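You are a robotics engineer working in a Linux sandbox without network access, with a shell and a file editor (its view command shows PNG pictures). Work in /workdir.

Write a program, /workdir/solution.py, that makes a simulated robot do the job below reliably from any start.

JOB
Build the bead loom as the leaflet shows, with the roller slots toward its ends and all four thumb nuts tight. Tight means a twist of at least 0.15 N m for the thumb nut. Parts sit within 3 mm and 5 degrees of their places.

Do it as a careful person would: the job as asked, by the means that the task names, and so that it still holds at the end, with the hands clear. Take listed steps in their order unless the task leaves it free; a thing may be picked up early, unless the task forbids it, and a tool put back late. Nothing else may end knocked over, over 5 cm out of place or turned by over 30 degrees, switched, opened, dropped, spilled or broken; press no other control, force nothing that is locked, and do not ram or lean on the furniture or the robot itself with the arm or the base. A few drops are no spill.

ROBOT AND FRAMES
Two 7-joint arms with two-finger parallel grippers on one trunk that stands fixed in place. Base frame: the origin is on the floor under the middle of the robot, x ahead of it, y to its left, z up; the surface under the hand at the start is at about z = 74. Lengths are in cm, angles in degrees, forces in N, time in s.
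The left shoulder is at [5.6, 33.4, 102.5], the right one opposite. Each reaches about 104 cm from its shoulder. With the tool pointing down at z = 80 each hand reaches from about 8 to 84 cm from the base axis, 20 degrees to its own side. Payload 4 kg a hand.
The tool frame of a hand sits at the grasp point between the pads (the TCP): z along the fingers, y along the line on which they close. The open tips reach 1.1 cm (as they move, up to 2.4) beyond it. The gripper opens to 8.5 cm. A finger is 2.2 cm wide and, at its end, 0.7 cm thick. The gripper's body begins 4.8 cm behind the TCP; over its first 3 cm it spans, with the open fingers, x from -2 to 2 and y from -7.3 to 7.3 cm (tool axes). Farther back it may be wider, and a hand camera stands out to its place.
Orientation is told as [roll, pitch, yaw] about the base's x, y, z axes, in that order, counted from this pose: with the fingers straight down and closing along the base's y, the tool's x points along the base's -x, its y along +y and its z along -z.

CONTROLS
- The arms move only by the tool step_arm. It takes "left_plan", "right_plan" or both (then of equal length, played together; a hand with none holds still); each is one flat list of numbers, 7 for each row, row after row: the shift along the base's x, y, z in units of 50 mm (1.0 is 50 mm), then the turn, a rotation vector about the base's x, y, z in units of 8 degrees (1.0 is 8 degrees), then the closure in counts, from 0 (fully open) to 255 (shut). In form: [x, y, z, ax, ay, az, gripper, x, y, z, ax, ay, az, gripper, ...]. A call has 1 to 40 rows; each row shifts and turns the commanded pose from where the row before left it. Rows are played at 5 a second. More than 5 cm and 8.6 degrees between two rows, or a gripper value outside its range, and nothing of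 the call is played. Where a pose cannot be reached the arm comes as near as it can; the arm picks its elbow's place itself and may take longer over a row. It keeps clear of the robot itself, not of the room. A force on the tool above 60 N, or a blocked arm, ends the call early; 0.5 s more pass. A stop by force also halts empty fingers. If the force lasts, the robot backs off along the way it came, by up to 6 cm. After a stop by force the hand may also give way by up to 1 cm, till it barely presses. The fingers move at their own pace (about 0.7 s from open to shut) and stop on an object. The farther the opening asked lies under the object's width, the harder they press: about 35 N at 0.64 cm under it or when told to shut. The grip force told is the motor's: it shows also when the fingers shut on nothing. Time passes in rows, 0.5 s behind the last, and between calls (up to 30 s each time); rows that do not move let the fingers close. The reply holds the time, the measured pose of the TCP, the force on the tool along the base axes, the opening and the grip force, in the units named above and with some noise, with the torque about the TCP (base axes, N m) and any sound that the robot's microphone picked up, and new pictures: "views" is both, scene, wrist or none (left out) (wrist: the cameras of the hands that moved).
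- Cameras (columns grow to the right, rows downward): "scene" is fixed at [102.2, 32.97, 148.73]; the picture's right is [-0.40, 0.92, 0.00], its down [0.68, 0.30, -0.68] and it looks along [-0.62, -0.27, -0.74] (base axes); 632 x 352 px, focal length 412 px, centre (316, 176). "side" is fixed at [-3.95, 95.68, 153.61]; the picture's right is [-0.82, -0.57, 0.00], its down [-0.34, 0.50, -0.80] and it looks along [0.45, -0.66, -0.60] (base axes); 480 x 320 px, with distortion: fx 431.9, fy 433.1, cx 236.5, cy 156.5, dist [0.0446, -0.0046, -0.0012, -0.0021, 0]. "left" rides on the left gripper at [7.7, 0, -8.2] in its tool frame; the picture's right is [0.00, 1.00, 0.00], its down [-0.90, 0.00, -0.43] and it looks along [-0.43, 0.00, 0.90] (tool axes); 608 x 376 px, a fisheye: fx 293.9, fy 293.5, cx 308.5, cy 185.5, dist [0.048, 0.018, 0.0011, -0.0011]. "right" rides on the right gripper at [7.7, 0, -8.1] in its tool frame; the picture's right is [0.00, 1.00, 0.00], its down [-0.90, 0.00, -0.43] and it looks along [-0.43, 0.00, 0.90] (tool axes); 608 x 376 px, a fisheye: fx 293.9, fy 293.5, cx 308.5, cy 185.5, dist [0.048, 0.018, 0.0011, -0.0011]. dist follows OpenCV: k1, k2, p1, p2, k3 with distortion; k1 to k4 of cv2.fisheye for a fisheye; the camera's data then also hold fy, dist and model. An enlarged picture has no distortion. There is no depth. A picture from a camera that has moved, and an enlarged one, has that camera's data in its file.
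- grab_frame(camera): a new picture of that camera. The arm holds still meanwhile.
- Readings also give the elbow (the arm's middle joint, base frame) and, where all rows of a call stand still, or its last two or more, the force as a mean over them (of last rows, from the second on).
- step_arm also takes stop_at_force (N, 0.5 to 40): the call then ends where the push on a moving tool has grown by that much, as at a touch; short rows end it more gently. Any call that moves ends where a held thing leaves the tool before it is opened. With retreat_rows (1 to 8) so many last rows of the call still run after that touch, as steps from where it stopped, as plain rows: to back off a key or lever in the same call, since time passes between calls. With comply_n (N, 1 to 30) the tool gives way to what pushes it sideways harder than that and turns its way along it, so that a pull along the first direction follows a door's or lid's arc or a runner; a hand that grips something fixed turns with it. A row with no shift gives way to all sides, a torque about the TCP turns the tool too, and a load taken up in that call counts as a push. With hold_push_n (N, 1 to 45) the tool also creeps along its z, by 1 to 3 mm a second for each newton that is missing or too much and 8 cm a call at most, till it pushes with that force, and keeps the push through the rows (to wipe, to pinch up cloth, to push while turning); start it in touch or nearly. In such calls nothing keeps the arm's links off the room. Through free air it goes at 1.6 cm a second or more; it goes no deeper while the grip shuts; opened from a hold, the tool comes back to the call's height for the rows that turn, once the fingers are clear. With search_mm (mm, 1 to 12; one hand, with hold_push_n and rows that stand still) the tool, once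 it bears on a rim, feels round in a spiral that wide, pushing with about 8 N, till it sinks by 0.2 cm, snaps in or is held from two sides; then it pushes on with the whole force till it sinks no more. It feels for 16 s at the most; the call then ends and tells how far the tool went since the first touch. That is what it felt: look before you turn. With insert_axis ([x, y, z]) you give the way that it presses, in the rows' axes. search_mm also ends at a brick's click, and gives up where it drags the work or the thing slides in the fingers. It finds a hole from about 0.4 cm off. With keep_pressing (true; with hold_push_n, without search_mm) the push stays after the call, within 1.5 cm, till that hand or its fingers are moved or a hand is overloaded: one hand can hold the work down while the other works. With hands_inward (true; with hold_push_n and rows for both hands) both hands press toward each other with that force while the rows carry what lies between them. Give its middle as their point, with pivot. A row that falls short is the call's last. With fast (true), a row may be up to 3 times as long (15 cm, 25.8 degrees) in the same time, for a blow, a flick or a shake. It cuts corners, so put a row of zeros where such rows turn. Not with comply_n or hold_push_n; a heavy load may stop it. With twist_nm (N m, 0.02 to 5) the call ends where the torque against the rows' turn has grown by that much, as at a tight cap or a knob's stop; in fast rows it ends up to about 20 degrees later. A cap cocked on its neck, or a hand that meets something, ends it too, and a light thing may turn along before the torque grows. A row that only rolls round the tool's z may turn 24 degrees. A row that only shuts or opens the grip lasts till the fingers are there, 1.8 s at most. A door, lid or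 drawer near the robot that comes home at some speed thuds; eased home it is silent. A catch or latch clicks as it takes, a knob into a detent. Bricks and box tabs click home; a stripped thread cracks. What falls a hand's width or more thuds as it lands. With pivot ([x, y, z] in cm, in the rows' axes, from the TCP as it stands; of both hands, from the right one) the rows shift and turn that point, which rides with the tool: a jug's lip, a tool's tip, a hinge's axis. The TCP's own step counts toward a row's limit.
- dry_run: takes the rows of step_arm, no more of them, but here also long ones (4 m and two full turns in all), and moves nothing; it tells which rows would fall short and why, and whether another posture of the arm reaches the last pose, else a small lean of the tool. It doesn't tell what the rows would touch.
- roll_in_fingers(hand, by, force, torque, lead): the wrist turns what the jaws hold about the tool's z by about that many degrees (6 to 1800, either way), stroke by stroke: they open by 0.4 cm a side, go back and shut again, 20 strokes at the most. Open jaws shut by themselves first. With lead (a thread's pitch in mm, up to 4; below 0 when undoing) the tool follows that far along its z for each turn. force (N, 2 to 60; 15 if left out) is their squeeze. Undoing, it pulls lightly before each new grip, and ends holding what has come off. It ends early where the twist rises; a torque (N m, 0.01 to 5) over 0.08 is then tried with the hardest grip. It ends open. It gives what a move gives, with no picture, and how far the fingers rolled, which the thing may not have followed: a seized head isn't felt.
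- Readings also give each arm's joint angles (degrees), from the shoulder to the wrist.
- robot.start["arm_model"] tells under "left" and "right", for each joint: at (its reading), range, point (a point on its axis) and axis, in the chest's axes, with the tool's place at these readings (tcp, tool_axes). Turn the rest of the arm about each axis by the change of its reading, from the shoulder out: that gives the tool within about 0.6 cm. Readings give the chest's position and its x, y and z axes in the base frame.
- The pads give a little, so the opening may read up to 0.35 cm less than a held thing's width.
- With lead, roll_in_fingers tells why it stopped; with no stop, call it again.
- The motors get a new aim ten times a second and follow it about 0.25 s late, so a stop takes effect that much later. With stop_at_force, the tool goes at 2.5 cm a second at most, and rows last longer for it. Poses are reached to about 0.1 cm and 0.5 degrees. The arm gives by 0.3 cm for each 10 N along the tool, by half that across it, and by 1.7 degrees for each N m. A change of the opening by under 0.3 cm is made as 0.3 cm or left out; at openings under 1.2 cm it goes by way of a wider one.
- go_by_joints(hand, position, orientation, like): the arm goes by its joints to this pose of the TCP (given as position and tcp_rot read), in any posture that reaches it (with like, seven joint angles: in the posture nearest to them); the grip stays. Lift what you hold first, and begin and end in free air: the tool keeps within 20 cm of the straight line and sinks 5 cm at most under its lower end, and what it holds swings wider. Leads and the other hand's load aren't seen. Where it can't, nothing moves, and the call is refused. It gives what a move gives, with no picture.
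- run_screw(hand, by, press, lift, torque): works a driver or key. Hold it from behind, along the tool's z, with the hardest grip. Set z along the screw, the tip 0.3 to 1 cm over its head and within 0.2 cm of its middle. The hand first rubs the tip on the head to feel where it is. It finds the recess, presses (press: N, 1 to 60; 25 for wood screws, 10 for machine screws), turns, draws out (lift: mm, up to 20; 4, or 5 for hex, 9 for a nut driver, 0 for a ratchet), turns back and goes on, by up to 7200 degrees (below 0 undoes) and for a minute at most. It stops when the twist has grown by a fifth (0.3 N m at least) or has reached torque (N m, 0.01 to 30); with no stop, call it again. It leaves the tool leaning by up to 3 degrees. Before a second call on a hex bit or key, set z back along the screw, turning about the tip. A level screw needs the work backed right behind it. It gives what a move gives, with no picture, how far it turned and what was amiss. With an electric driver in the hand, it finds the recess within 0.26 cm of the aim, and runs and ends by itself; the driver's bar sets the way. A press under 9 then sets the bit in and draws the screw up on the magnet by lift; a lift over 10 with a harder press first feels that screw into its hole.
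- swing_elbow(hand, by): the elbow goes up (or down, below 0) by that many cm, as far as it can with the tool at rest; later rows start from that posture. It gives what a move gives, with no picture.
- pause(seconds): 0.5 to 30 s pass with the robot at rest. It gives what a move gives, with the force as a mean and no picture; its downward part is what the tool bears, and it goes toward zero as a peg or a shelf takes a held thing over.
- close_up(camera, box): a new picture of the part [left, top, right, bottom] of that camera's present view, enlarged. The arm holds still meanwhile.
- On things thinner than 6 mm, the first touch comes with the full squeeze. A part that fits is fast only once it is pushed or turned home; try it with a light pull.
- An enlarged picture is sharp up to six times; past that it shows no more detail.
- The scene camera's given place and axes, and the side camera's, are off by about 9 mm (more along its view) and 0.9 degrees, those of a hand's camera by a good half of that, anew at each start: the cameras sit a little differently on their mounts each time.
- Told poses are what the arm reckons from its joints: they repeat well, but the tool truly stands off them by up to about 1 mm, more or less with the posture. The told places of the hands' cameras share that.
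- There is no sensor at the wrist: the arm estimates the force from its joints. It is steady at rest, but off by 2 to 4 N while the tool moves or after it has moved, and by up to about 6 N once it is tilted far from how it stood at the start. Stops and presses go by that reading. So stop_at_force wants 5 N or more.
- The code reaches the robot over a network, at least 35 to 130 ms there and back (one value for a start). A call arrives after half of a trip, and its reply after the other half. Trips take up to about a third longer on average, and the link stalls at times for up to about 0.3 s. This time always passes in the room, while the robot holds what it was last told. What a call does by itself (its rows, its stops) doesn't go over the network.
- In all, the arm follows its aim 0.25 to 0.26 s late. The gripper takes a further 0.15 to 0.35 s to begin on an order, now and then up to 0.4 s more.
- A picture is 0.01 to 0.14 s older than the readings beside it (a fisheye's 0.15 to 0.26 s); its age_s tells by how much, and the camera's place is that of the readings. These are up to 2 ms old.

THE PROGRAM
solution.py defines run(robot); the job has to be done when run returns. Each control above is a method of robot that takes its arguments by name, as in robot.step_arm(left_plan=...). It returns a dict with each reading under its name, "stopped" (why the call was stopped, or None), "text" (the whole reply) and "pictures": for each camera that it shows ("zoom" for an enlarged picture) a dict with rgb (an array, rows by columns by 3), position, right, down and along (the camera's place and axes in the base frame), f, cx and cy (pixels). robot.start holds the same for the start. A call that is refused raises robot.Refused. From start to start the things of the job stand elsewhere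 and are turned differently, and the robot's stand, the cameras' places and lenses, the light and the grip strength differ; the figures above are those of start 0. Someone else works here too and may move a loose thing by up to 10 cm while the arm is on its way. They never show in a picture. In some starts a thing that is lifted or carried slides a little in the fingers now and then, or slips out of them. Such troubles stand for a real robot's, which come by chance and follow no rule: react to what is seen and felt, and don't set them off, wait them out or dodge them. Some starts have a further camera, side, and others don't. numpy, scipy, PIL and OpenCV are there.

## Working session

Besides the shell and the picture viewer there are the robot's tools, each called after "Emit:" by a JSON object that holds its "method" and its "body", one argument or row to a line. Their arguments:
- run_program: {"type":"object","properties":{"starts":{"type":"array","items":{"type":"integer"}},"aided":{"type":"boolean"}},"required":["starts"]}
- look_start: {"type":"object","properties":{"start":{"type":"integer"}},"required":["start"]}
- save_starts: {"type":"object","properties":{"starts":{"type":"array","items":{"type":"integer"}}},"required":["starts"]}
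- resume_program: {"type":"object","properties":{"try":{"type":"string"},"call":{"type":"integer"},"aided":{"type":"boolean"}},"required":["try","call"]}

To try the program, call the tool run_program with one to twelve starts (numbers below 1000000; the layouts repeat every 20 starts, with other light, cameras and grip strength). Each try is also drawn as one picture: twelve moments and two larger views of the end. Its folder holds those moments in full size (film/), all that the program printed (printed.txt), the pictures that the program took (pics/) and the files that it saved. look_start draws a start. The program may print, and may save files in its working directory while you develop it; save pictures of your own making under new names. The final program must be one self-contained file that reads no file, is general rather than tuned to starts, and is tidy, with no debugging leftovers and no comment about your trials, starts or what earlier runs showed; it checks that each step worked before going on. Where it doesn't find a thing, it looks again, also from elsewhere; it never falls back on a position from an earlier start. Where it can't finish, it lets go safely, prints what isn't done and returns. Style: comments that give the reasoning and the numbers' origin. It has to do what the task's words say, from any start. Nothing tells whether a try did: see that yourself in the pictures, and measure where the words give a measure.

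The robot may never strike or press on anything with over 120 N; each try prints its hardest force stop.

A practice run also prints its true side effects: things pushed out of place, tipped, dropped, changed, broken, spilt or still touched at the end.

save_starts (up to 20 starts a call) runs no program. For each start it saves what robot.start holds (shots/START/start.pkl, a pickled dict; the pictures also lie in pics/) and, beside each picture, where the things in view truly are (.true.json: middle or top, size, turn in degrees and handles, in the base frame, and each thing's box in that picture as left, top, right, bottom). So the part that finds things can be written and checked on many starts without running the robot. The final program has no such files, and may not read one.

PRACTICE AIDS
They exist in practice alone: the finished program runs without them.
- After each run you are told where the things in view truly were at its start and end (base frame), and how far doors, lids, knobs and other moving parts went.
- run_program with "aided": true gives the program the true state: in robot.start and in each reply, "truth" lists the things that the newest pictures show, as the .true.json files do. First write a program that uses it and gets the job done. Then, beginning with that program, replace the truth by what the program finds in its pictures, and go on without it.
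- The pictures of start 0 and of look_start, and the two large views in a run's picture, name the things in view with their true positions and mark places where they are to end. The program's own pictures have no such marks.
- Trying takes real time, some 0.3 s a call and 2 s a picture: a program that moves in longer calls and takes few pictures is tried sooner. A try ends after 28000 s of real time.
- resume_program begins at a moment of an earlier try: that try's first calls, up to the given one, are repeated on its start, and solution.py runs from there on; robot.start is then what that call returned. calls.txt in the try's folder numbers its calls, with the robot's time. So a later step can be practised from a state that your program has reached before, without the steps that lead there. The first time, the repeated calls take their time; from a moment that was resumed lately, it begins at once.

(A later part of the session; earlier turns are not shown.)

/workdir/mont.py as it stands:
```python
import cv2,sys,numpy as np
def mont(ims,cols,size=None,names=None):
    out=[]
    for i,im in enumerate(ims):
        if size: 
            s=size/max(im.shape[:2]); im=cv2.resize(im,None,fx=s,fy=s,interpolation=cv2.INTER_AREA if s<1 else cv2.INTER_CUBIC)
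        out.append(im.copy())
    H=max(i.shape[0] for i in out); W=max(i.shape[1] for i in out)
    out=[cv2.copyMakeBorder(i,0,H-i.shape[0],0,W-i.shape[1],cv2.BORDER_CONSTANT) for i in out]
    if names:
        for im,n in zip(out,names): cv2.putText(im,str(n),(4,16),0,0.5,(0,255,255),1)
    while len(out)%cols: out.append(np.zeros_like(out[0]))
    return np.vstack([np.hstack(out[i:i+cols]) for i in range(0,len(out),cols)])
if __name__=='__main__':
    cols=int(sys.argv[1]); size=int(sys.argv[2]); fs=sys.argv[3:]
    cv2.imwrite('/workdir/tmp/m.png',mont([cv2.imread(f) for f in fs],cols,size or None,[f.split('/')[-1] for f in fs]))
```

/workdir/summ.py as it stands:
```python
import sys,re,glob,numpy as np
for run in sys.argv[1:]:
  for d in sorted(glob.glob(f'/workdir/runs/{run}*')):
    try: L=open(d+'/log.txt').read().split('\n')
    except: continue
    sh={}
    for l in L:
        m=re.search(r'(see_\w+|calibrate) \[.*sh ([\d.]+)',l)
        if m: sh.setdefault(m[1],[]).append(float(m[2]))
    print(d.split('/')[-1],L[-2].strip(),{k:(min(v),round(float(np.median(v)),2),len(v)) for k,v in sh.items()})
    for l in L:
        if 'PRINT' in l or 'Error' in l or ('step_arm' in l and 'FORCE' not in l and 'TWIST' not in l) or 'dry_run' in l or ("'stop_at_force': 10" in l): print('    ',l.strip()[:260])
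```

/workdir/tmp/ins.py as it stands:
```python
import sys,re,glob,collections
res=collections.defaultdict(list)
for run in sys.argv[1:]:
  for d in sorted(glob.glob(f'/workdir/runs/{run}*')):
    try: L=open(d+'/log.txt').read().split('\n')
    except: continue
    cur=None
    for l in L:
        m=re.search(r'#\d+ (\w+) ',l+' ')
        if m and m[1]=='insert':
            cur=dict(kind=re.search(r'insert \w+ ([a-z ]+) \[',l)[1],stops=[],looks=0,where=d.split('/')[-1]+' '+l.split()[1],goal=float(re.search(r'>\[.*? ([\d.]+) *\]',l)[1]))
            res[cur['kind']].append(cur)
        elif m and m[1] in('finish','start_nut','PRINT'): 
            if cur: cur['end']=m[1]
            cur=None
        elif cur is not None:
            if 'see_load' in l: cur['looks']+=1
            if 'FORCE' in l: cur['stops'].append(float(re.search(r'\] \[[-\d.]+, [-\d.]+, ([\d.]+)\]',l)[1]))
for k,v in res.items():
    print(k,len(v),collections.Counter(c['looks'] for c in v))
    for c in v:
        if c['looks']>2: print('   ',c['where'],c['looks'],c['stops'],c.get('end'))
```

Emit:
{"method": "run_program", "body": {
  "starts": [1,5,9,13,16,17],
  "aided": true
}}

```text
start 1: the program ran to its end; ended at 1684 s after 801 calls; force stops 0; side effects: none; picture: runs/024_start1/film.png
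truly, at the start (base frame, cm): loom base middle [62.2, 1.3, 75.0], turned -100.0 degrees; loom cheek middle [51.2, 31.5, 79.0], turned -106.0 degrees; loom cheek middle [56.5, 30.0, 79.0], turned -106.0 degrees; loom cheek middle [61.9, 28.4, 79.0], turned -106.0 degrees; loom cheek middle [67.3, 26.8, 79.0], turned -106.0 degrees; warp roller middle [72.0, -22.4, 75.8], turned -9.0 degrees; warp comb middle [48.0, -18.9, 74.9], turned -36.0 degrees; warp roller middle [69.9, -37.4, 75.5], turned 172.0 degrees; warp comb middle [54.5, -41.1, 74.9], turned -168.0 degrees; thumb nut middle [48.1, -7.1, 75.0], turned -22.0 degrees; thumb nut middle [74.6, 22.5, 75.0], turned 129.0 degrees; thumb nut middle [74.3, -4.1, 75.0], turned -163.0 degrees; thumb nut middle [44.3, -29.6, 75.0], turned -171.0 degrees; cheek rack middle [59.2, 29.2, 74.8], turned -106.0 degrees; roller rest middle [67.0, -26.5, 74.5], turned -90.0 degrees
truly, at the end (base frame, cm): loom base middle [62.2, 1.3, 75.0], turned -100.0 degrees; loom cheek middle [56.4, -8.7, 79.3], turned -100.0 degrees; loom cheek middle [60.1, 12.6, 79.3], turned 79.0 degrees; loom cheek middle [64.2, -10.0, 79.3], turned -101.0 degrees; loom cheek middle [68.0, 11.2, 79.3], turned 79.0 degrees; warp roller middle [60.1, -10.9, 80.0], turned -100.0 degrees; warp comb middle [63.7, 10.3, 82.9], turned 81.0 degrees; warp roller middle [64.2, 13.4, 80.0], turned -99.0 degrees; warp comb middle [60.5, -7.8, 82.9], turned 81.0 degrees; thumb nut middle [56.6, -7.1, 84.1], turned -50.0 degrees; thumb nut middle [59.8, 11.0, 84.1], turned -174.0 degrees; thumb nut middle [67.7, 9.6, 84.1], turned 160.0 degrees; thumb nut middle [64.5, -8.5, 84.1], turned -115.0 degrees; cheek rack middle [59.2, 29.2, 74.8], turned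 -106.0 degrees; roller rest middle [67.0, -26.5, 74.5], turned -90.0 degrees
1684 done 12

start 5: the program ran to its end; ended at 1552 s after 757 calls; force stops 0; side effects: none; picture: runs/024_start5/film.png
truly, at the start (base frame, cm): loom base middle [59.0, -0.8, 75.0], turned -113.0 degrees; loom cheek middle [49.7, 24.3, 79.0], turned -87.0 degrees; loom cheek middle [55.3, 24.6, 79.0], turned -87.0 degrees; loom cheek middle [60.9, 24.9, 79.0], turned -87.0 degrees; loom cheek middle [66.5, 25.2, 79.0], turned -87.0 degrees; warp roller middle [54.0, -38.0, 75.2], turned 62.0 degrees; warp comb middle [42.5, -19.2, 74.9], turned 11.0 degrees; warp roller middle [79.8, -31.5, 75.2], turned 44.0 degrees; warp comb middle [40.4, -32.5, 74.9], turned -176.0 degrees; thumb nut middle [39.4, 11.9, 75.0], turned 66.0 degrees; thumb nut middle [41.0, 20.9, 75.0], turned -169.0 degrees; thumb nut middle [36.7, -8.2, 75.0], turned -98.0 degrees; thumb nut middle [43.9, -9.6, 75.0], turned -7.0 degrees; cheek rack middle [58.1, 24.7, 74.8], turned -87.0 degrees; roller rest middle [62.0, -26.5, 74.5], turned -90.0 degrees; leaflet middle [82.9, -1.0, 87.3], turned -90.0 degrees
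truly, at the end (base frame, cm): loom base middle [59.2, -1.1, 75.0], turned -112.0 degrees; loom cheek middle [58.9, -12.6, 79.3], turned -112.0 degrees; loom cheek middle [51.5, -9.6, 79.3], turned -112.0 degrees; loom cheek middle [66.9, 7.5, 79.3], turned 67.0 degrees; loom cheek middle [59.5, 10.4, 79.3], turned 67.0 degrees; warp roller middle [54.7, -12.7, 80.0], turned -111.0 degrees; warp comb middle [62.6, 7.5, 82.9], turned 68.0 degrees; warp roller middle [63.7, 10.5, 80.0], turned 68.0 degrees; warp comb middle [55.8, -9.6, 82.9], turned 69.0 degrees; thumb nut middle [52.1, -8.1, 84.1], turned 62.0 degrees; thumb nut middle [59.5, -11.1, 84.1], turned 171.0 degrees; thumb nut middle [66.3, 6.0, 84.1], turned -64.0 degrees; thumb nut middle [58.9, 9.0, 84.1], turned 142.0 degrees; cheek rack middle [58.1, 24.7, 74.8], turned -87.0 degrees; roller rest middle [62.0, -26.5, 74.5], turned -90.0 degrees
1552 done 12

start 9: the program ran to its end; ended at 1573 s after 736 calls; force stops 0; side effects: none; picture: runs/024_start9/film.png
truly, at the start (base frame, cm): loom base middle [44.0, 12.2, 75.0], turned 98.0 degrees; loom cheek middle [43.0, 39.0, 79.0], turned -100.0 degrees; loom cheek middle [48.5, 38.0, 79.0], turned -100.0 degrees; loom cheek middle [54.0, 36.9, 79.0], turned -100.0 degrees; loom cheek middle [59.5, 35.9, 79.0], turned -100.0 degrees; warp roller middle [36.1, -29.7, 75.2], turned 93.0 degrees; warp comb middle [56.5, -28.4, 74.9], turned -100.0 degrees; warp roller middle [37.0, -13.9, 75.2], turned -90.0 degrees; warp comb middle [31.2, -7.8, 74.9], turned -73.0 degrees; thumb nut middle [30.7, 35.3, 75.0], turned -41.0 degrees; thumb nut middle [29.1, 21.7, 75.0], turned 113.0 degrees; thumb nut middle [56.2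, 8.8, 75.0], turned -113.0 degrees; thumb nut middle [30.1, 2.5, 75.0], turned 143.0 degrees; cheek rack middle [51.3, 37.4, 74.8], turned -100.0 degrees; roller rest middle [52.0, -16.5, 74.5], turned -90.0 degrees; thread spool middle [77.0, 49.0, 76.2], turned 180.0 degrees
truly, at the end (base frame, cm): loom base middle [44.0, 12.2, 75.0], turned 98.0 degrees; loom cheek middle [38.5, 22.4, 79.3], turned 98.0 degrees; loom cheek middle [41.5, 1.0, 79.3], turned -83.0 degrees; loom cheek middle [49.4, 2.1, 79.3], turned -83.0 degrees; loom cheek middle [46.4, 23.5, 79.3], turned 97.0 degrees; warp roller middle [45.7, 0.0, 80.0], turned 98.0 degrees; warp comb middle [45.3, 3.0, 82.9], turned 98.0 degrees; warp roller middle [42.4, 24.5, 80.0], turned -82.0 degrees; warp comb middle [42.7, 21.3, 82.9], turned 99.0 degrees; thumb nut middle [46.6, 21.9, 84.1], turned 48.0 degrees; thumb nut middle [38.8, 20.8, 84.2], turned 152.0 degrees; thumb nut middle [41.3, 2.6, 84.2], turned 40.0 degrees; thumb nut middle [49.2, 3.7, 84.2], turned -18.0 degrees; cheek rack middle [51.3, 37.4, 74.8], turned -100.0 degrees; roller rest middle [52.0, -16.5, 74.5], turned -90.0 degrees; thread spool middle [75.0, 55.0, 76.2], turned 180.0 degrees
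1482 Trouble: a comb does not sit in its place.
1573 done 12

start 13: the program ran to its end; ended at 1822 s after 800 calls; force stops 0; side effects: none; picture: runs/024_start13/film.png
truly, at the start (base frame, cm): loom base middle [54.7, -4.0, 75.0], turned -86.0 degrees; loom cheek middle [51.4, 18.5, 79.0], turned -84.0 degrees; loom cheek middle [56.9, 19.1, 79.0], turned -84.0 degrees; loom cheek middle [62.5, 19.7, 79.0], turned -84.0 degrees; loom cheek middle [68.1, 20.2, 79.0], turned -84.0 degrees; warp roller middle [67.2, -33.6, 75.8], turned -165.0 degrees; warp comb middle [67.5, -9.4, 74.9], turned 18.0 degrees; warp roller middle [44.4, -39.5, 75.2], turned 59.0 degrees; warp comb middle [48.2, -25.4, 74.9], turned 60.0 degrees; thumb nut middle [60.5, 28.0, 75.0], turned -44.0 degrees; thumb nut middle [41.4, -7.2, 75.0], turned -176.0 degrees; thumb nut middle [67.2, 4.2, 75.0], turned 58.0 degrees; thumb nut middle [37.5, 1.1, 75.0], turned -129.0 degrees; cheek rack middle [59.7, 19.4, 74.8], turned -84.0 degrees; roller rest middle [61.5, -32.9, 74.5], turned -91.0 degrees; leaflet middle [82.9, -6.0, 87.3], turned -90.0 degrees
truly, at the end (base frame, cm): loom base middle [54.7, -4.0, 75.0], turned -86.0 degrees; loom cheek middle [59.5, -14.5, 79.3], turned -87.0 degrees; loom cheek middle [49.8, 6.5, 79.3], turned 94.0 degrees; loom cheek middle [57.8, 7.0, 79.3], turned 93.0 degrees; loom cheek middle [51.5, -15.1, 79.3], turned -86.0 degrees; warp roller middle [55.7, -16.4, 80.0], turned 94.0 degrees; warp comb middle [55.4, -13.2, 82.9], turned -86.0 degrees; warp roller middle [53.8, 8.3, 80.0], turned -86.0 degrees; warp comb middle [54.0, 5.1, 82.9], turned 94.0 degrees; thumb nut middle [57.9, 5.4, 84.1],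 turned 25.0 degrees; thumb nut middle [59.4, -12.9, 84.2], turned 95.0 degrees; thumb nut middle [50.0, 4.9, 84.1], turned 170.0 degrees; thumb nut middle [51.4, -13.5, 84.1], turned -37.0 degrees; roller rest middle [61.5, -32.9, 74.5], turned -91.0 degrees; cheek rack middle [59.7, 19.4, 74.8], turned -84.0 degrees
352 Trouble: a cheek slipped out of the fingers.
798 Trouble: a comb slipped out of the fingers.
1500 Trouble: a thumb nut slipped out of the fingers.
1822 done 12

start 16: the program ran to its end; ended at 1664 s after 776 calls; force stops 0; side effects: none; picture: runs/024_start16/film.png
truly, at the start (base frame, cm): loom base middle [45.3, -1.4, 75.0], turned -90.0 degrees; loom cheek middle [35.3, 26.7, 79.0], turned -87.0 degrees; loom cheek middle [40.8, 27.0, 79.0], turned -87.0 degrees; loom cheek middle [46.4, 27.3, 79.0], turned -87.0 degrees; loom cheek middle [52.0, 27.7, 79.0], turned -87.0 degrees; warp roller middle [59.0, -19.5, 75.7], turned -6.0 degrees; warp comb middle [28.6, -18.4, 74.9], turned 135.0 degrees; warp roller middle [37.7, -40.2, 75.2], turned 151.0 degrees; warp comb middle [42.0, -25.3, 74.9], turned -177.0 degrees; thumb nut middle [27.8, -0.3, 75.0], turned -21.0 degrees; thumb nut middle [60.2, 1.1, 75.0], turned 177.0 degrees; thumb nut middle [47.3, 17.4, 75.0], turned -77.0 degrees; thumb nut middle [29.2, 5.8, 75.0], turned 178.0 degrees; cheek rack middle [43.6, 27.2, 74.8], turned -87.0 degrees; roller rest middle [54.4, -26.8, 74.5], turned -83.0 degrees; leaflet middle [72.9, -1.0, 87.3], turned -90.0 degrees
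truly, at the end (base frame, cm): loom base middle [44.9, -1.4, 75.0], turned -92.0 degrees; loom cheek middle [49.2, 9.3, 79.3], turned 87.0 degrees; loom cheek middle [41.2, 9.5, 79.3], turned 87.0 degrees; loom cheek middle [40.6, -12.1, 79.3], turned -93.0 degrees; loom cheek middle [48.6, -12.3, 79.3], turned -92.0 degrees; warp roller middle [44.7, -13.7, 80.0], turned -92.0 degrees; warp comb middle [45.1, 7.8, 82.9], turned -90.0 degrees; warp roller middle [45.4, 10.9, 80.0], turned -91.0 degrees; warp comb middle [44.8, -10.6, 82.9], turned 87.0 degrees; thumb nut middle [40.7, -10.5, 84.1], turned 68.0 degrees; thumb nut middle [49.2, 7.7, 84.1], turned -163.0 degrees; thumb nut middle [48.7, -10.7, 84.1], turned 97.0 degrees; thumb nut middle [41.2, 7.9, 84.1], turned -39.0 degrees; cheek rack middle [43.6, 27.2, 74.8], turned -87.0 degrees; roller rest middle [54.4, -26.8, 74.5], turned -83.0 degrees; thread spool middle [75.0, 45.0, 76.2], turned -180.0 degrees
609 Trouble: a roller does not sit in its place.
1503 Trouble: the loom is not where it was seen.
1664 done 12

start 17: the program ran to its end; ended at 1552 s after 764 calls; force stops 0; side effects: none; picture: runs/024_start17/film.png
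truly, at the start (base frame, cm): loom base middle [46.4, -4.8, 75.0], turned -92.0 degrees; loom cheek middle [39.7, 16.3, 79.0], turned -78.0 degrees; loom cheek middle [45.1, 17.5, 79.0], turned -78.0 degrees; loom cheek middle [50.6, 18.6, 79.0], turned -78.0 degrees; loom cheek middle [56.1, 19.8, 79.0], turned -78.0 degrees; warp roller middle [56.2, -10.1, 75.2], turned 178.0 degrees; warp comb middle [36.7, -11.7, 74.9], turned 178.0 degrees; warp roller middle [29.8, -30.1, 75.2], turned -179.0 degrees; warp comb middle [38.7, -41.5, 74.9], turned -164.0 degrees; thumb nut middle [35.7, 28.7, 75.0], turned -178.0 degrees; thumb nut middle [26.4, -19.2, 75.0], turned 38.0 degrees; thumb nut middle [41.5, -23.2, 75.0], turned -107.0 degrees; thumb nut middle [31.9, -8.9, 75.0], turned -25.0 degrees; cheek rack middle [47.9, 18.1, 74.8], turned -78.0 degrees; roller rest middle [52.0, -31.5, 74.5], turned -90.0 degrees; leaflet middle [71.3, -8.0, 87.3], turned -91.0 degrees
truly, at the end (base frame, cm): loom base middle [46.4, -4.8, 75.0], turned -92.0 degrees; loom cheek middle [50.1, -15.6, 79.3], turned -92.0 degrees; loom cheek middle [42.8, 6.1, 79.3], turned 88.0 degrees; loom cheek middle [50.7, 5.9, 79.3], turned 87.0 degrees; loom cheek middle [42.1, -15.5, 79.3], turned -92.0 degrees; warp roller middle [46.7, 7.6, 80.0], turned -92.0 degrees; warp comb middle [46.7, 4.5, 82.9], turned -91.0 degrees; warp roller middle [46.1, -17.1, 80.0], turned 88.0 degrees; warp comb middle [46.1, -14.0, 82.9], turned 90.0 degrees; thumb nut middle [50.1, -14.0, 84.1], turned 106.0 degrees; thumb nut middle [42.2, -13.9, 84.1], turned 18.0 degrees; thumb nut middle [42.7, 4.5, 84.1], turned -43.0 degrees; thumb nut middle [50.7, 4.3, 84.1], turned 76.0 degrees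; roller rest middle [52.0, -31.5, 74.5], turned -90.0 degrees; cheek rack middle [47.9, 18.1, 74.8], turned -78.0 degrees; thread spool middle [75.0, 40.0, 76.2], turned -180.0 degrees
630 Trouble: a thumb nut lies too near to something for the grip that was meant.
1552 done 12
```

```bash
cd /workdir; python3 summ.py 024 | cut -c1-260; python3 tmp/ins.py 024; for s in 1 5 9 13 16 17; do grep -A3 -E " moved " runs/024_start$s/log.txt | grep -E "moved| is " | cut -c1-110; done
```

```text
024_start1 1684 #801 real 1618 {'calibrate': (0.95, 0.99, 8), 'see_part': (0.66, 0.96, 26), 'see_load': (0.68, 0.89, 25), 'see_loom': (0.69, 0.86, 91), 'see_seated': (0.77, 0.94, 67)}
     1684 #801 PRINT done 12
024_start13 1822 #800 real 1894 {'calibrate': (0.89, 1.0, 8), 'see_part': (0.7, 0.95, 30), 'see_load': (0.52, 0.9, 28), 'see_loom': (0.69, 0.86, 88), 'see_seated': (0.67, 0.89, 60)}
     351 #160     step_arm {} ['stopped in row 14 (right hand): the held thing left the tool'] [59.39, -14.57, 91.71] [-1.0, 0.3, 0.4] 0.0
     352 #161 PRINT Trouble: a cheek slipped out of the fingers.
     796 #267     step_arm {} ['stopped in row 5 (right hand): the held thing left the tool'] [67.51, -9.41, 79.05] [-1.7, 0.1, 0.9] 0.0
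     798 #268 PRINT Trouble: a comb slipped out of the fingers.
     1498 #649     step_arm {} ['stopped in row 4 (left hand): the held thing left the tool'] [67.1, 4.15, 85.69] [-0.6, -0.9, 0.0] 0.0
     1500 #650 PRINT Trouble: a thumb nut slipped out of the fingers.
     1822 #800 PRINT done 12
024_start16 1664 #776 real 1637 {'calibrate': (0.99, 1.0, 8), 'see_part': (0.72, 0.94, 24), 'see_load': (0.65, 0.88, 24), 'see_loom': (0.59, 0.84, 95), 'see_seated': (0.74, 0.9, 70)}
     609 #220 PRINT Trouble: a roller does not sit in its place.
     1503 #693 PRINT Trouble: the loom is not where it was seen.
     1664 #776 PRINT done 12
024_start17 1552 #764 real 1539 {'calibrate': (0.97, 1.0, 8), 'see_part': (0.71, 0.93, 25), 'see_load': (0.69, 0.89, 24), 'see_loom': (0.64, 0.86, 88), 'see_seated': (0.65, 0.9, 64)}
     630 #272 PRINT Trouble: a thumb nut lies too near to something for the grip that was meant.
     1552 #764 PRINT done 12
024_start5 1552 #757 real 1503 {'calibrate': (0.88, 0.97, 8), 'see_part': (0.72, 0.95, 24), 'see_load': (0.66, 0.92, 24), 'see_loom': (0.65, 0.88, 89), 'see_seated': (0.75, 0.94, 65)}
     1552 #757 PRINT done 12
024_start9 1573 #736 real 1592 {'calibrate': (0.97, 0.98, 8), 'see_part': (0.71, 0.95, 26), 'see_load': (0.65, 0.9, 26), 'see_loom': (0.67, 0.78, 85), 'see_seated': (0.78, 0.91, 60)}
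     1482 #710 PRINT Trouble: a comb does not sit in its place.
     1573 #736 PRINT done 12
cheek 25 Counter({2: 21, 3: 2, 1: 1, 0: 1})
    024_start13 #87 3 [82.17, 81.02] finish
    024_start9 #160 3 [82.16, 81.04] finish
roller 12 Counter({2: 11, 6: 1})
    024_start13 #231 6 [] finish
comb 12 Counter({2: 12})
thumb nut 25 Counter({2: 24, 0: 1})
   150 #53 moved [ 54.4  -41.09  74.38] [ 57.4  -41.09  74.38]
   168 #61     is 1s comb [ 57.24 -41.13  74.45] yaw 102 up [ 0.01 -0.    1.  ] sh 0.82 d010
   193 #69 moved [48.01 -7.18 75.4 ] [50.13 -5.06 75.4 ]
   210 #77     is 1s thumb nut [50.06 -5.1  75.33] yaw 23 up [-0. -0.  1.] sh 0.97 d013
   142 #52 moved [ 42.49 -19.31  74.45] [ 39.71 -18.16  74.45]
   159 #60     is 1s comb [ 39.85 -18.23  74.55] yaw 101 up [0.   0.07 1.  ] sh 0.82 d010
   180 #67 moved [41.02 20.83 75.45] [38.24 21.98 75.45]
   197 #75     is 0s thumb nut [38.29 21.98 75.35] yaw -3 up [ 0.02 -0.02  1.  ] sh 0.72 d013
   157 #54 moved [ 56.49 -28.36  74.59] [ 59.49 -28.36  74.59]
   175 #62     is 1s comb [ 59.33 -28.44  74.53] yaw 169 up [0. 0. 1.] sh 0.87 d010
   193 #69 moved [30.11  2.42 75.37] [33.11  2.42 75.37]
   211 #77     is 1s thumb nut [32.59  2.52 75.4 ] yaw 7 up [-0.01 -0.    1.  ] sh 0.96 d013
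   144 #53 moved [ 48.25 -25.4   74.29] [ 47.11 -22.63  74.29]
   158 #60     is 1s comb [ 47.12 -22.83  74.34] yaw 150 up [-0.01  0.01  1.  ] sh 0.91 d010
   182 #68 moved [41.34 -7.14 75.41] [44.34 -7.14 75.41]
   199 #76     is 1s thumb nut [43.9  -7.17 75.46] yaw 19 up [0.01 0.   1.  ] sh 0.93 d013
   148 #53 moved [ 42.   -25.35  74.35] [ 39.   -25.35  74.35]
   166 #61     is 1s comb [ 38.95 -25.41  74.44] yaw 93 up [-0.    0.08  1.  ] sh 0.89 d010
   190 #69 moved [47.29 17.41 75.39] [50.06 18.56 75.39]
   202 #76     is 0s thumb nut [49.42 18.32 75.42] yaw -2 up [-0. -0.  1.] sh 0.92 d013
   143 #53 moved [ 38.78 -41.66  74.42] [ 41.55 -42.81  74.42]
   158 #61     is 1s comb [ 41.4  -42.7   74.57] yaw 106 up [-0.    0.01  1.  ] sh 0.94 d010
   181 #69 moved [35.65 28.68 75.29] [38.65 28.68 75.29]
   193 #76     is 0s thumb nut [38.67 28.77 75.37] yaw 17 up [ 0. -0.  1.] sh 0.95 d013
```

```bash
cd /workdir; for s in 1 5 9 13 16 17; do echo == $s; awk '/LOOKOVER/{f=1} f' runs/024_start$s/log.txt | grep -E "see_loom|   see_seated|PRINT|inspect| is " | awk '{printf "%s ", ($3=="see_loom"?"L":($3=="see_seated"?"S":$0))} /sh /{for(i=1;i<=NF;i++) if($i=="sh") printf "%s/%s ", $(i+1),$(i+3)} END{print ""}' | cut -c1-900; done; grep -B6 -A14 "roller does not sit" runs/024_start16/log.txt | cut -c1-180
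```

```text
== 1
L 0.98/61 S 0.88/208 L 0.82/332 S 0.90/276 L 0.79/206 S 0.90/337 L 0.89/151 S 0.94/200 L 0.76/484 S 0.95/232 L 0.87/587 S 0.86/277 L 0.77/533 S 0.96/278 L 0.89/640 S 0.93/233 L 0.74/492 S 0.94/226 L 0.86/587 S 0.86/275   1684 #801 PRINT done 12 
== 5
L 0.87/79 S 0.87/209 L 0.90/367 S 0.94/252 L 0.95/284 S 0.89/325 L 0.86/216 S 0.87/182 L 0.80/400 S 0.92/182 L 0.88/650 S 0.82/288 L 0.71/496 S 0.89/249 L 0.91/736 S 0.95/216 L 0.78/404 S 0.90/187 L 0.91/618 S 0.83/310   1552 #757 PRINT done 12 
== 9
L 0.95/61 S 0.84/202 L 0.77/317 S 0.91/315 L 0.76/308 S 0.91/382 L 0.85/242 S 0.91/166 L 0.75/580 S 0.80/283 L 0.78/590 S 0.84/281 L 0.75/624 S 0.92/252 L 0.81/625 S 0.95/147   1482 #710 PRINT Trouble: a comb does not sit in its place. L 0.76/307 S 0.88/417 L 0.87/237 S 0.81/225 L 0.78/598 S 0.82/282   1552 #730 inspect comb [45.13  3.02 82.62] yaw 8 up [ 0.   -0.04  1.  ] ? L 0.76/639 S 0.82/281 L 0.77/608 S 0.83/284   1573 #736 PRINT done 12 
== 13
L 0.95/63 S 0.86/201 L 0.87/263 S 0.95/341 L 0.88/179 S 0.90/292 L 0.92/201 S 0.88/204 L 0.87/596 S 0.81/277 L 0.77/580 S 0.71/278 L 0.84/639 S 0.97/236 L 0.79/608 S 0.87/273 L 0.86/597 S 0.80/287 L 0.74/550 S 0.68/284   1822 #800 PRINT done 12 
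== 16
L 1.00/62 S 0.89/207 L 0.87/335 S 0.93/332 L 0.71/199 S 0.91/331 L 0.91/143 S 0.89/201 L 0.83/568 S 0.84/280 L 0.85/565 S 0.82/283 L 0.76/648 S 0.95/240 L 0.81/643 S 0.94/252 L 0.83/590 S 0.80/277 L 0.84/574 S 0.81/287   1664 #776 PRINT done 12 
== 17
L 0.99/62 S 0.96/199 L 0.77/336 S 0.91/334 L 0.64/179 S 0.94/316 L 0.93/127 S 0.91/197 L 0.85/561 S 0.81/270 L 0.80/588 S 0.94/276 L 0.80/642 S 0.90/240 L 0.86/629 S 0.95/253 L 0.83/569 S 0.79/268 L 0.85/654 S 0.92/272   1552 #764 PRINT done 12 
   571 #215    see_load [ 0.02 -0.01  0.01 -0.05 -0.03 -0.12] sh 0.74 n 304 d058
   571 #215    see_loom [ 0.01 -0.   -0.06 -0.03  0.03  0.02] sh 0.90 n 426 d059
   609 #219 finish roller@[12.4  0. ] right
   609 #219 see_seated right roller@[12.4  0. ]
   609 #220    see_loom [-0.01  0.02  0.01 -0.18  0.12 -0.11] sh 0.93 n 711 d060
   609 #220    see_seated [ 0.23 -0.11  0.32  0.36 -1.64 -0.17] sh 0.75 n 296 d061
   609 #220 PRINT Trouble: a roller does not sit in its place.
   609 #220 look_round [45.43 10.95 80.05]
   627 #228 take_stock 16s base [45.38 -1.45 74.01  0.    0.   89.57] table [ 24. -61.] [84. 59.] 74.01 missing []
   627 #228     new roller [45.58 11.06 80.02] yaw -0 up [ 0.   -0.05  1.  ] ?
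   627 #228       TRUE warp roller [45.3, -13.7, 80.0] -90.0 [2.4, 12.0, 2.3]
   627 #228       TRUE warp roller [45.5, 11.1, 80.0] -90.0 [2.4, 12.0, 2.3]
   627 #228 finish cheek@[10.8 -4. ]
   641 #229 see_seated left cheek@[10.8 -4. ]
   641 #230    see_loom [ 0.03  0.04 -0.06 -0.01  0.01  0.16] sh 1.00 n 91 d062
   641 #230    see_seated [ 0.02 -0.06  0.02 -0.12 -0.04 -0.26] sh 0.80 n 341 d063
   641 #230   seated [ 0.02 -0.06  0.02 -0.12 -0.04 -0.26]
   641 #230 finish cheek@[10.8  4. ]
   643 #231 see_seated left cheek@[10.8  4. ]
   643 #232    see_loom [ 0.02 -0.05 -0.07 -0.01  0.06 -0.08] sh 0.85 n 395 d064
   643 #232    see_seated [ 0.02  0.02  0.05 -0.17 -0.11 -0.08] sh 0.81 n 524 d065
```

```bash
cd /workdir; grep -B3 "comb does not sit" runs/024_start9/log.txt | cut -c1-150;  grep -B5 -A8 "loom is not where" runs/024_start16/log.txt | cut -c1-150; grep -A16 "#231 insert" runs/024_start13/log.txt | cut -c1-170; grep -B4 -A6 "too near" runs/024_start17/log.txt | cut -c1-170
```

```text
  1482 #709 see_seated left comb@[-9.2  0. ]
  1482 #710    see_loom [-0.02  0.04 -0.14 -0.06  0.06 -0.06] sh 0.81 n 625 d202
  1482 #710    see_seated [ 0.02 -0.11  0.34  2.79 -1.    0.34] sh 0.95 n 147 d203
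  1482 #710 PRINT Trouble: a comb does not sit in its place.
  1486 #685    see_loom [ 0.04  0.09  0.02 -0.11  0.11 -0.51] sh 0.84 n 397 d184
  1486 #685    see_seated [ 0.    0.02 -0.24 -0.09  0.   17.46] sh 0.96 n 264 d185
  1486 #685   seated [ 0.    0.02  0.06 -0.09  0.   17.46]
  1503 #692 see_seated right thumb nut@[-9.2  4. ]
  1503 #693    see_loom [ 0.01 -0.06  0.   -0.13 -0.17  0.33] sh 0.59 n 496 d186
  1503 #693 PRINT Trouble: the loom is not where it was seen.
  1503 #693 look_round [44.95 -1.45 76.01]
  1515 #700 take_stock 1s base [44.93 -1.41 74.01  0.    0.   88.38] table [ 24. -61.] [84. 59.] 74.01 missing []
  1515 #700 finish cheek@[-10.8   4. ]
  1521 #701 see_seated right cheek@[-10.8   4. ]
  1521 #702    see_loom [-0.06 -0.02 -0.04 -0.02  0.    0.03] sh 0.71 n 200 d187
  1521 #702    see_seated [ 0.02 -0.09  0.05  0.21 -0.05 -0.09] sh 0.90 n 331 d188
  1521 #702   seated [ 0.02 -0.09  0.05  0.21 -0.05 -0.09]
  1521 #702 finish cheek@[-10.8  -4. ]
   573 #231 insert right roller [ 67.18 -33.57  75.94]>[ 55.68 -16.41  80.02] cost 2.6 lean 2/0 wind 83/205 open 3.5 roller@[-12.4   0. ]
   579 #235    see_load [-0.13  0.   -0.27 -0.11  1.55  0.07] sh 0.69 n 349 d061
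   579 #235    see_loom [-0.03  0.05 -0.    0.07  0.09  0.14] sh 0.82 n 362 d062
   612 #238    see_load [-0.    0.   -0.01 -0.08 -0.02  0.04] sh 0.68 n 361 d063
   612 #238    see_loom [ 0.02  0.02 -0.01  0.09  0.08  0.04] sh 0.88 n 340 d064
   644 #241    see_load [-0.03  0.01 -0.16 -0.07  2.66 -0.01] sh 0.69 n 352 d065
   644 #241    see_loom [ 0.01 -0.   -0.01  0.14  0.08 -0.17] sh 0.92 n 385 d066
   676 #244    see_load [-0.01  0.   -0.   -0.08  0.03  0.04] sh 0.68 n 362 d067
   676 #244    see_loom [ 0.02 -0.09  0.    0.17  0.05  0.  ] sh 0.87 n 363 d068
   708 #247    see_load [-0.03  0.02 -0.15 -0.08  2.63  0.07] sh 0.69 n 353 d069
   708 #247    see_loom [-0.04  0.09 -0.01  0.11  0.11  0.04] sh 0.92 n 380 d070
   740 #250    see_load [-0.01 -0.01 -0.02 -0.07  0.02  0.  ] sh 0.70 n 362 d071
   740 #250    see_loom [-0.01  0.02 -0.02  0.13  0.07  0.09] sh 0.87 n 347 d072
   778 #254 finish roller@[-12.4   0. ] right
   778 #254 see_seated right roller@[-12.4   0. ]
   778 #255    see_loom [ 0.03 -0.02 -0.02  0.2   0.11 -0.11] sh 0.90 n 700 d073
   778 #255    see_seated [-0.   -0.09 -0.14  0.8  -0.03  0.07] sh 0.78 n 309 d074
   621 #267   seated [-0.06  0.   -0.13  0.47 -0.02 -0.24]
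   621 #269 take left thumb nut [ 41.54 -23.33  75.4 ]>[ 42.17 -13.88  83.83] cost 1.0 lean 0/0 wind 295/271 open 3.8 
   630 #272    see_part [  0.01   0.16   0.07   0.48   0.02 -19.21] sh 0.91 n 371 d078
   630 #272       part [ 41.5  -23.19  75.46] tilt 0.4
   630 #272 PRINT Trouble: a thumb nut lies too near to something for the grip that was meant.
   648 #280 inspect thumb nut [ 41.5  -23.19  75.46] yaw -2 up [0.   0.01 1.  ] ?
   648 #280     is 30s thumb nut [ 41.57 -23.29  75.57] yaw -92 up [ 0.02 -0.01  1.  ] sh 0.82 d081
   674 #283 take left thumb nut [ 26.45 -19.28  75.37]>[ 42.17 -13.88  83.83] cost 1.0 lean 1/0 wind 288/271 open 3.8 
   682 #286    see_part [ 0.01  0.12  0.11  0.12 -1.41 -7.02] sh 1.00 n 363 d082
   682 #286       part [ 26.43 -19.16  75.48] tilt 0.2
   687 #289    see_part [-0.03  0.02 -0.04 -0.01 -0.05  0.06] sh 0.98 n 384 d083
```

```bash
cd /workdir; python3 mont.py 3 500 runs/024_start13/d061* runs/024_start13/d065* runs/024_start13/d071* runs/024_start16/d186* runs/024_start9/d203* runs/024_start16/d061*
```

```text
(no output)
```

View /workdir/tmp/m.png

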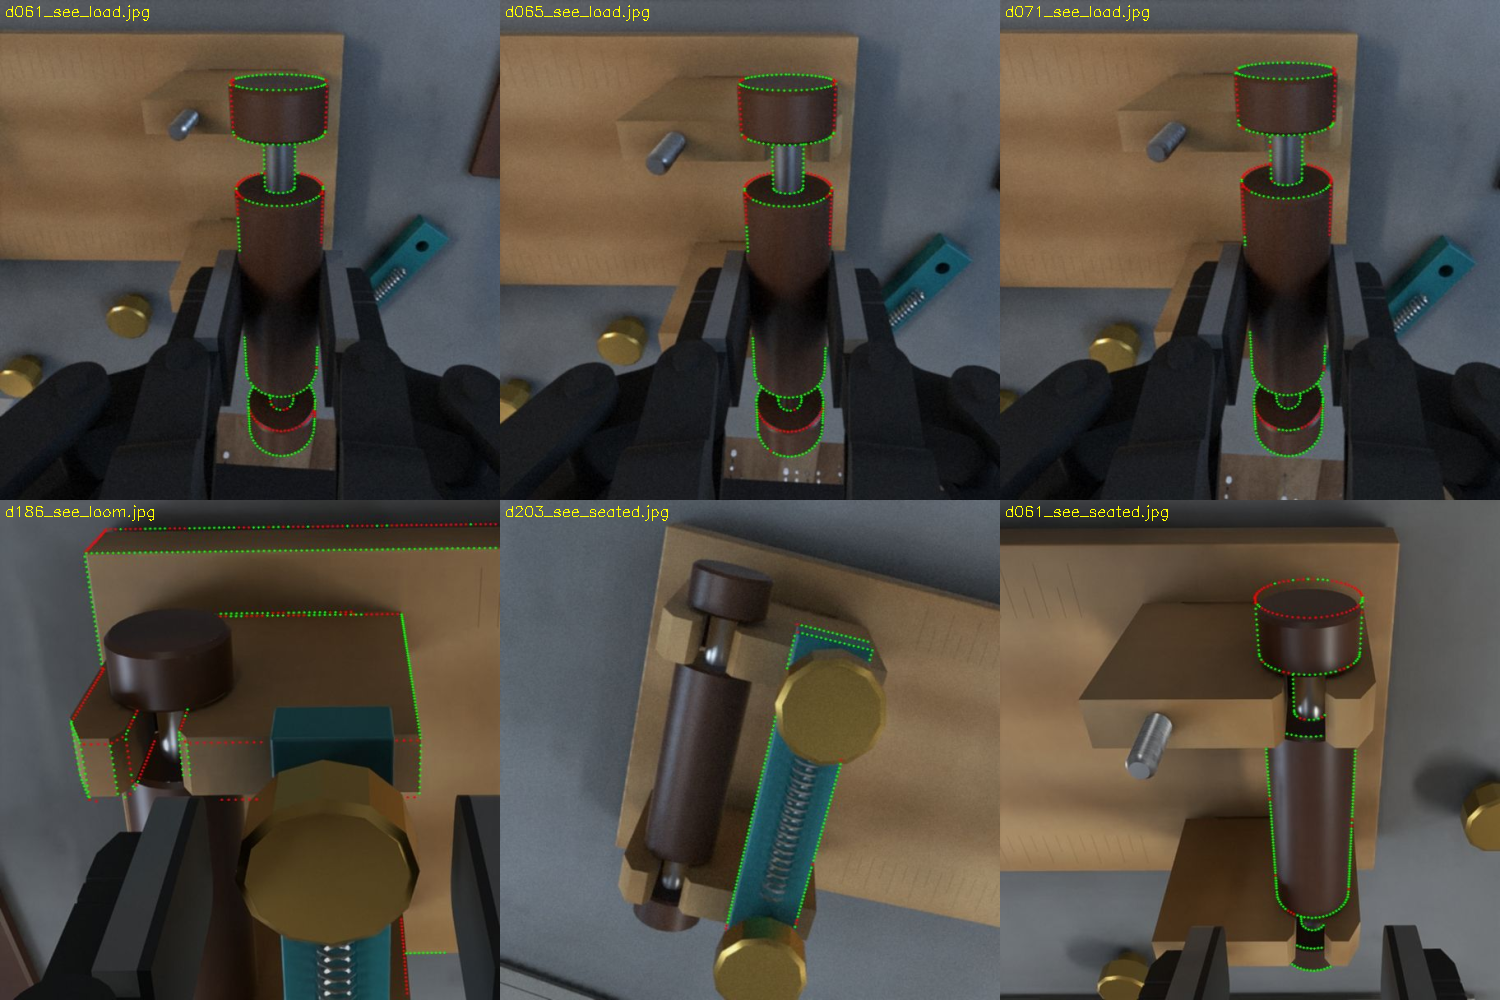

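```bash
cd /workdir; grep -A8 "^def roller_shape" old/src_021/d_parts.py; grep "ROLLER_RADIUS, NECK" old/src_021/d_parts.py; ls runs/024_start13/pics | sed -n '1,6p;100,104p'; cat runs/024_start13/pics/$(ls runs/024_start13/pics | grep zoom | grep json | sed -n 30p) | head -c 700; echo; grep -A5 "take .* roller" runs/024*/log.txt | grep -E "see_part|  part" | cut -c1-130 | sed 's/runs.024_//' | paste - - | awk '{$1=$1};1' | cut -c1-200
```

```text
def roller_shape():
    """Origin in its middle, x along it."""
    def drum(start, end):
        r = ROLLER_RADIUS
        return lathe([(r - 0.1, start), (r, start + 0.1), (r, end - 0.1), (r - 0.1, end)], 24)
    end = lathe([(NECK_RADIUS, 3.25), (NECK_RADIUS, 4.75)], 16) + drum(4.75, 6.0)
    return (drum(-3.25, 3.25) + end + end.moved(turn(180))).moved(turn(y=90))


ROLLER_RADIUS, NECK_RADIUS = 1.17, 0.4
000_left.json
000_left.png
000_right.json
000_right.png
000_scene.json
000_scene.png
196_zoom.png
199_zoom.json
199_zoom.png
201_zoom.json
201_zoom.png
{"position": [52.25, 9.32, 95.19], "right": [-0.9949, -0.1002, 0.0117], "down": [-0.0805, 0.8577, 0.5079], "along": [-0.061, 0.5044, -0.8614], "f": 814.9, "cx": 322.9, "cy": 303.8, "age_s": 0.254}
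start1/log.txt- 388 #180 see_part [-0.06 0. 0. -0.12 1.09 -0.1 ] sh 0.87 n 358 d046 start1/log.txt- 388 #180 part [ 69.82 -37.38 75.41] tilt 2.4
start1/log.txt- 393 #183 see_part [ 0.03 0. 0.01 0.08 -0.18 0.05] sh 0.77 n 397 d047 start1/log.txt- 393 #183 part [ 69.82 -37.36 75.42] tilt 2.6
start1/log.txt- 486 #204 see_part [ 0.01 0.04 -0.03 0.12 -0.28 -0.24] sh 0.88 n 387 d054 start1/log.txt- 486 #204 part [ 71.93 -22.4 75.6 ] tilt 0.4
start1/log.txt- 491 #207 see_part [ 0.03 -0.01 0.07 0.08 -0.11 0.01] sh 0.66 n 407 d055 start1/log.txt- 491 #207 part [ 71.94 -22.37 75.66] tilt 0.4
start13/log.txt- 464 #201 see_part [ 0.07 -0.03 -0.04 -0.21 -0.62 0.02] sh 0.87 n 386 d051 start13/log.txt- 464 #201 part [ 44.3 -39.51 75.06] tilt 0.5
start13/log.txt- 469 #204 see_part [ 0.03 0.01 0.04 0.51 -0.16 0.1 ] sh 0.70 n 393 d052 start13/log.txt- 469 #204 part [ 44.27 -39.5 75.1 ] tilt 0.9
start13/log.txt- 563 #225 see_part [-0.02 0.05 0.08 0.52 0.74 -0.23] sh 0.78 n 382 d059 start13/log.txt- 563 #225 part [ 67.17 -33.68 75.69] tilt 0.2
start13/log.txt- 568 #228 see_part [ 0.11 -0.04 0.26 -1.57 -1.03 0.02] sh 0.74 n 405 d060 start13/log.txt- 568 #228 part [ 67.18 -33.57 75.94] tilt 1.7
start16/log.txt- 418 #178 see_part [ 0. 0.02 0.08 -0.43 -0. 0.15] sh 0.87 n 379 d046 start16/log.txt- 418 #178 part [ 59.05 -19.52 75.72] tilt 5.0
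start16/log.txt- 423 #181 see_part [ 0.04 -0. 0.04 1.47 -0.21 -0.01] sh 0.79 n 382 d047 start16/log.txt- 423 #181 part [ 59.06 -19.47 75.75] tilt 4.9
start16/log.txt- 521 #202 see_part [-0.06 0.02 -0.08 0.25 0.86 -0.45] sh 0.72 n 386 d054 start16/log.txt- 521 #202 part [ 37.66 -40.28 75.03] tilt 0.9
start16/log.txt- 526 #205 see_part [ 0.14 -0.03 0.32 -1.2 -1.61 0.13] sh 0.79 n 362 d055 start16/log.txt- 526 #205 part [ 37.75 -40.17 75.35] tilt 2.0
start17/log.txt- 362 #179 see_part [-0.03 -0.04 -0.06 -0.5 -0.48 -0.21] sh 0.84 n 384 d046 start17/log.txt- 362 #179 part [ 56.39 -10.13 75.26] tilt 0.1
start17/log.txt- 366 #182 see_part [-0.01 0.04 0.14 -0.27 1.63 -0.21] sh 0.71 n 400 d047 start17/log.txt- 366 #182 part [ 56.36 -10.14 75.4 ] tilt 1.6
start17/log.txt- 458 #203 see_part [ 0.19 -0.1 0.28 -0.15 -2.17 -0.13] sh 0.81 n 389 d054 start17/log.txt- 458 #203 part [ 29.87 -29.96 75.31] tilt 1.7
start17/log.txt- 462 #206 see_part [ 0.03 0.01 0.08 -0.71 0.42 0.05] sh 0.75 n 351 d055 start17/log.txt- 462 #206 part [ 29.86 -29.93 75.4 ] tilt 1.3
start5/log.txt- 367 #177 see_part [ 0.04 -0.02 0.02 -0.35 0.09 0.15] sh 0.84 n 387 d046 start5/log.txt- 367 #177 part [ 54.03 -37.96 75.15] tilt 1.0
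start5/log.txt- 372 #180 see_part [ 0. -0.02 0.01 -2.29 -0.27 -0.01] sh 0.72 n 394 d047 start5/log.txt- 372 #180 part [ 54.04 -37.94 75.17] tilt 1.3
start5/log.txt- 467 #201 see_part [ 0.04 -0.01 0.04 0.15 0.02 0.2 ] sh 0.87 n 357 d054 start5/log.txt- 467 #201 part [ 79.85 -31.54 75.22] tilt 0.9
start5/log.txt- 472 #204 see_part [ 0.01 -0.03 -0.02 -0.04 -1. 0.11] sh 0.77 n 367 d055 start5/log.txt- 472 #204 part [ 79.87 -31.52 75.2 ] tilt 0.6
start9/log.txt- 398 #182 see_part [-0.07 0.05 -0.22 -0.16 0.11 -0.1 ] sh 0.86 n 373 d048 start9/log.txt- 398 #182 part [ 36.9 -13.89 75.06] tilt 0.3
start9/log.txt- 402 #185 see_part [-0. 0. 0.07 1.7 0.18 -0.1 ] sh 0.71 n 406 d049 start9/log.txt- 402 #185 part [ 36.9 -13.89 75.13] tilt 2.0
start9/log.txt- 500 #207 see_part [ 0.01 -0.06 -0.12 0.31 -0.38 -0.1 ] sh 0.85 n 391 d056 start9/log.txt- 500 #207 part [ 36.08 -29.7 75.12] tilt 0.8
start9/log.txt- 505 #210 see_part [-0.07 0.01 0.23 -0.97 1.66 0.01] sh 0.75 n 374 d057 start9/log.txt- 505 #210 part [ 36.15 -29.71 75.35] tilt 1.3
```

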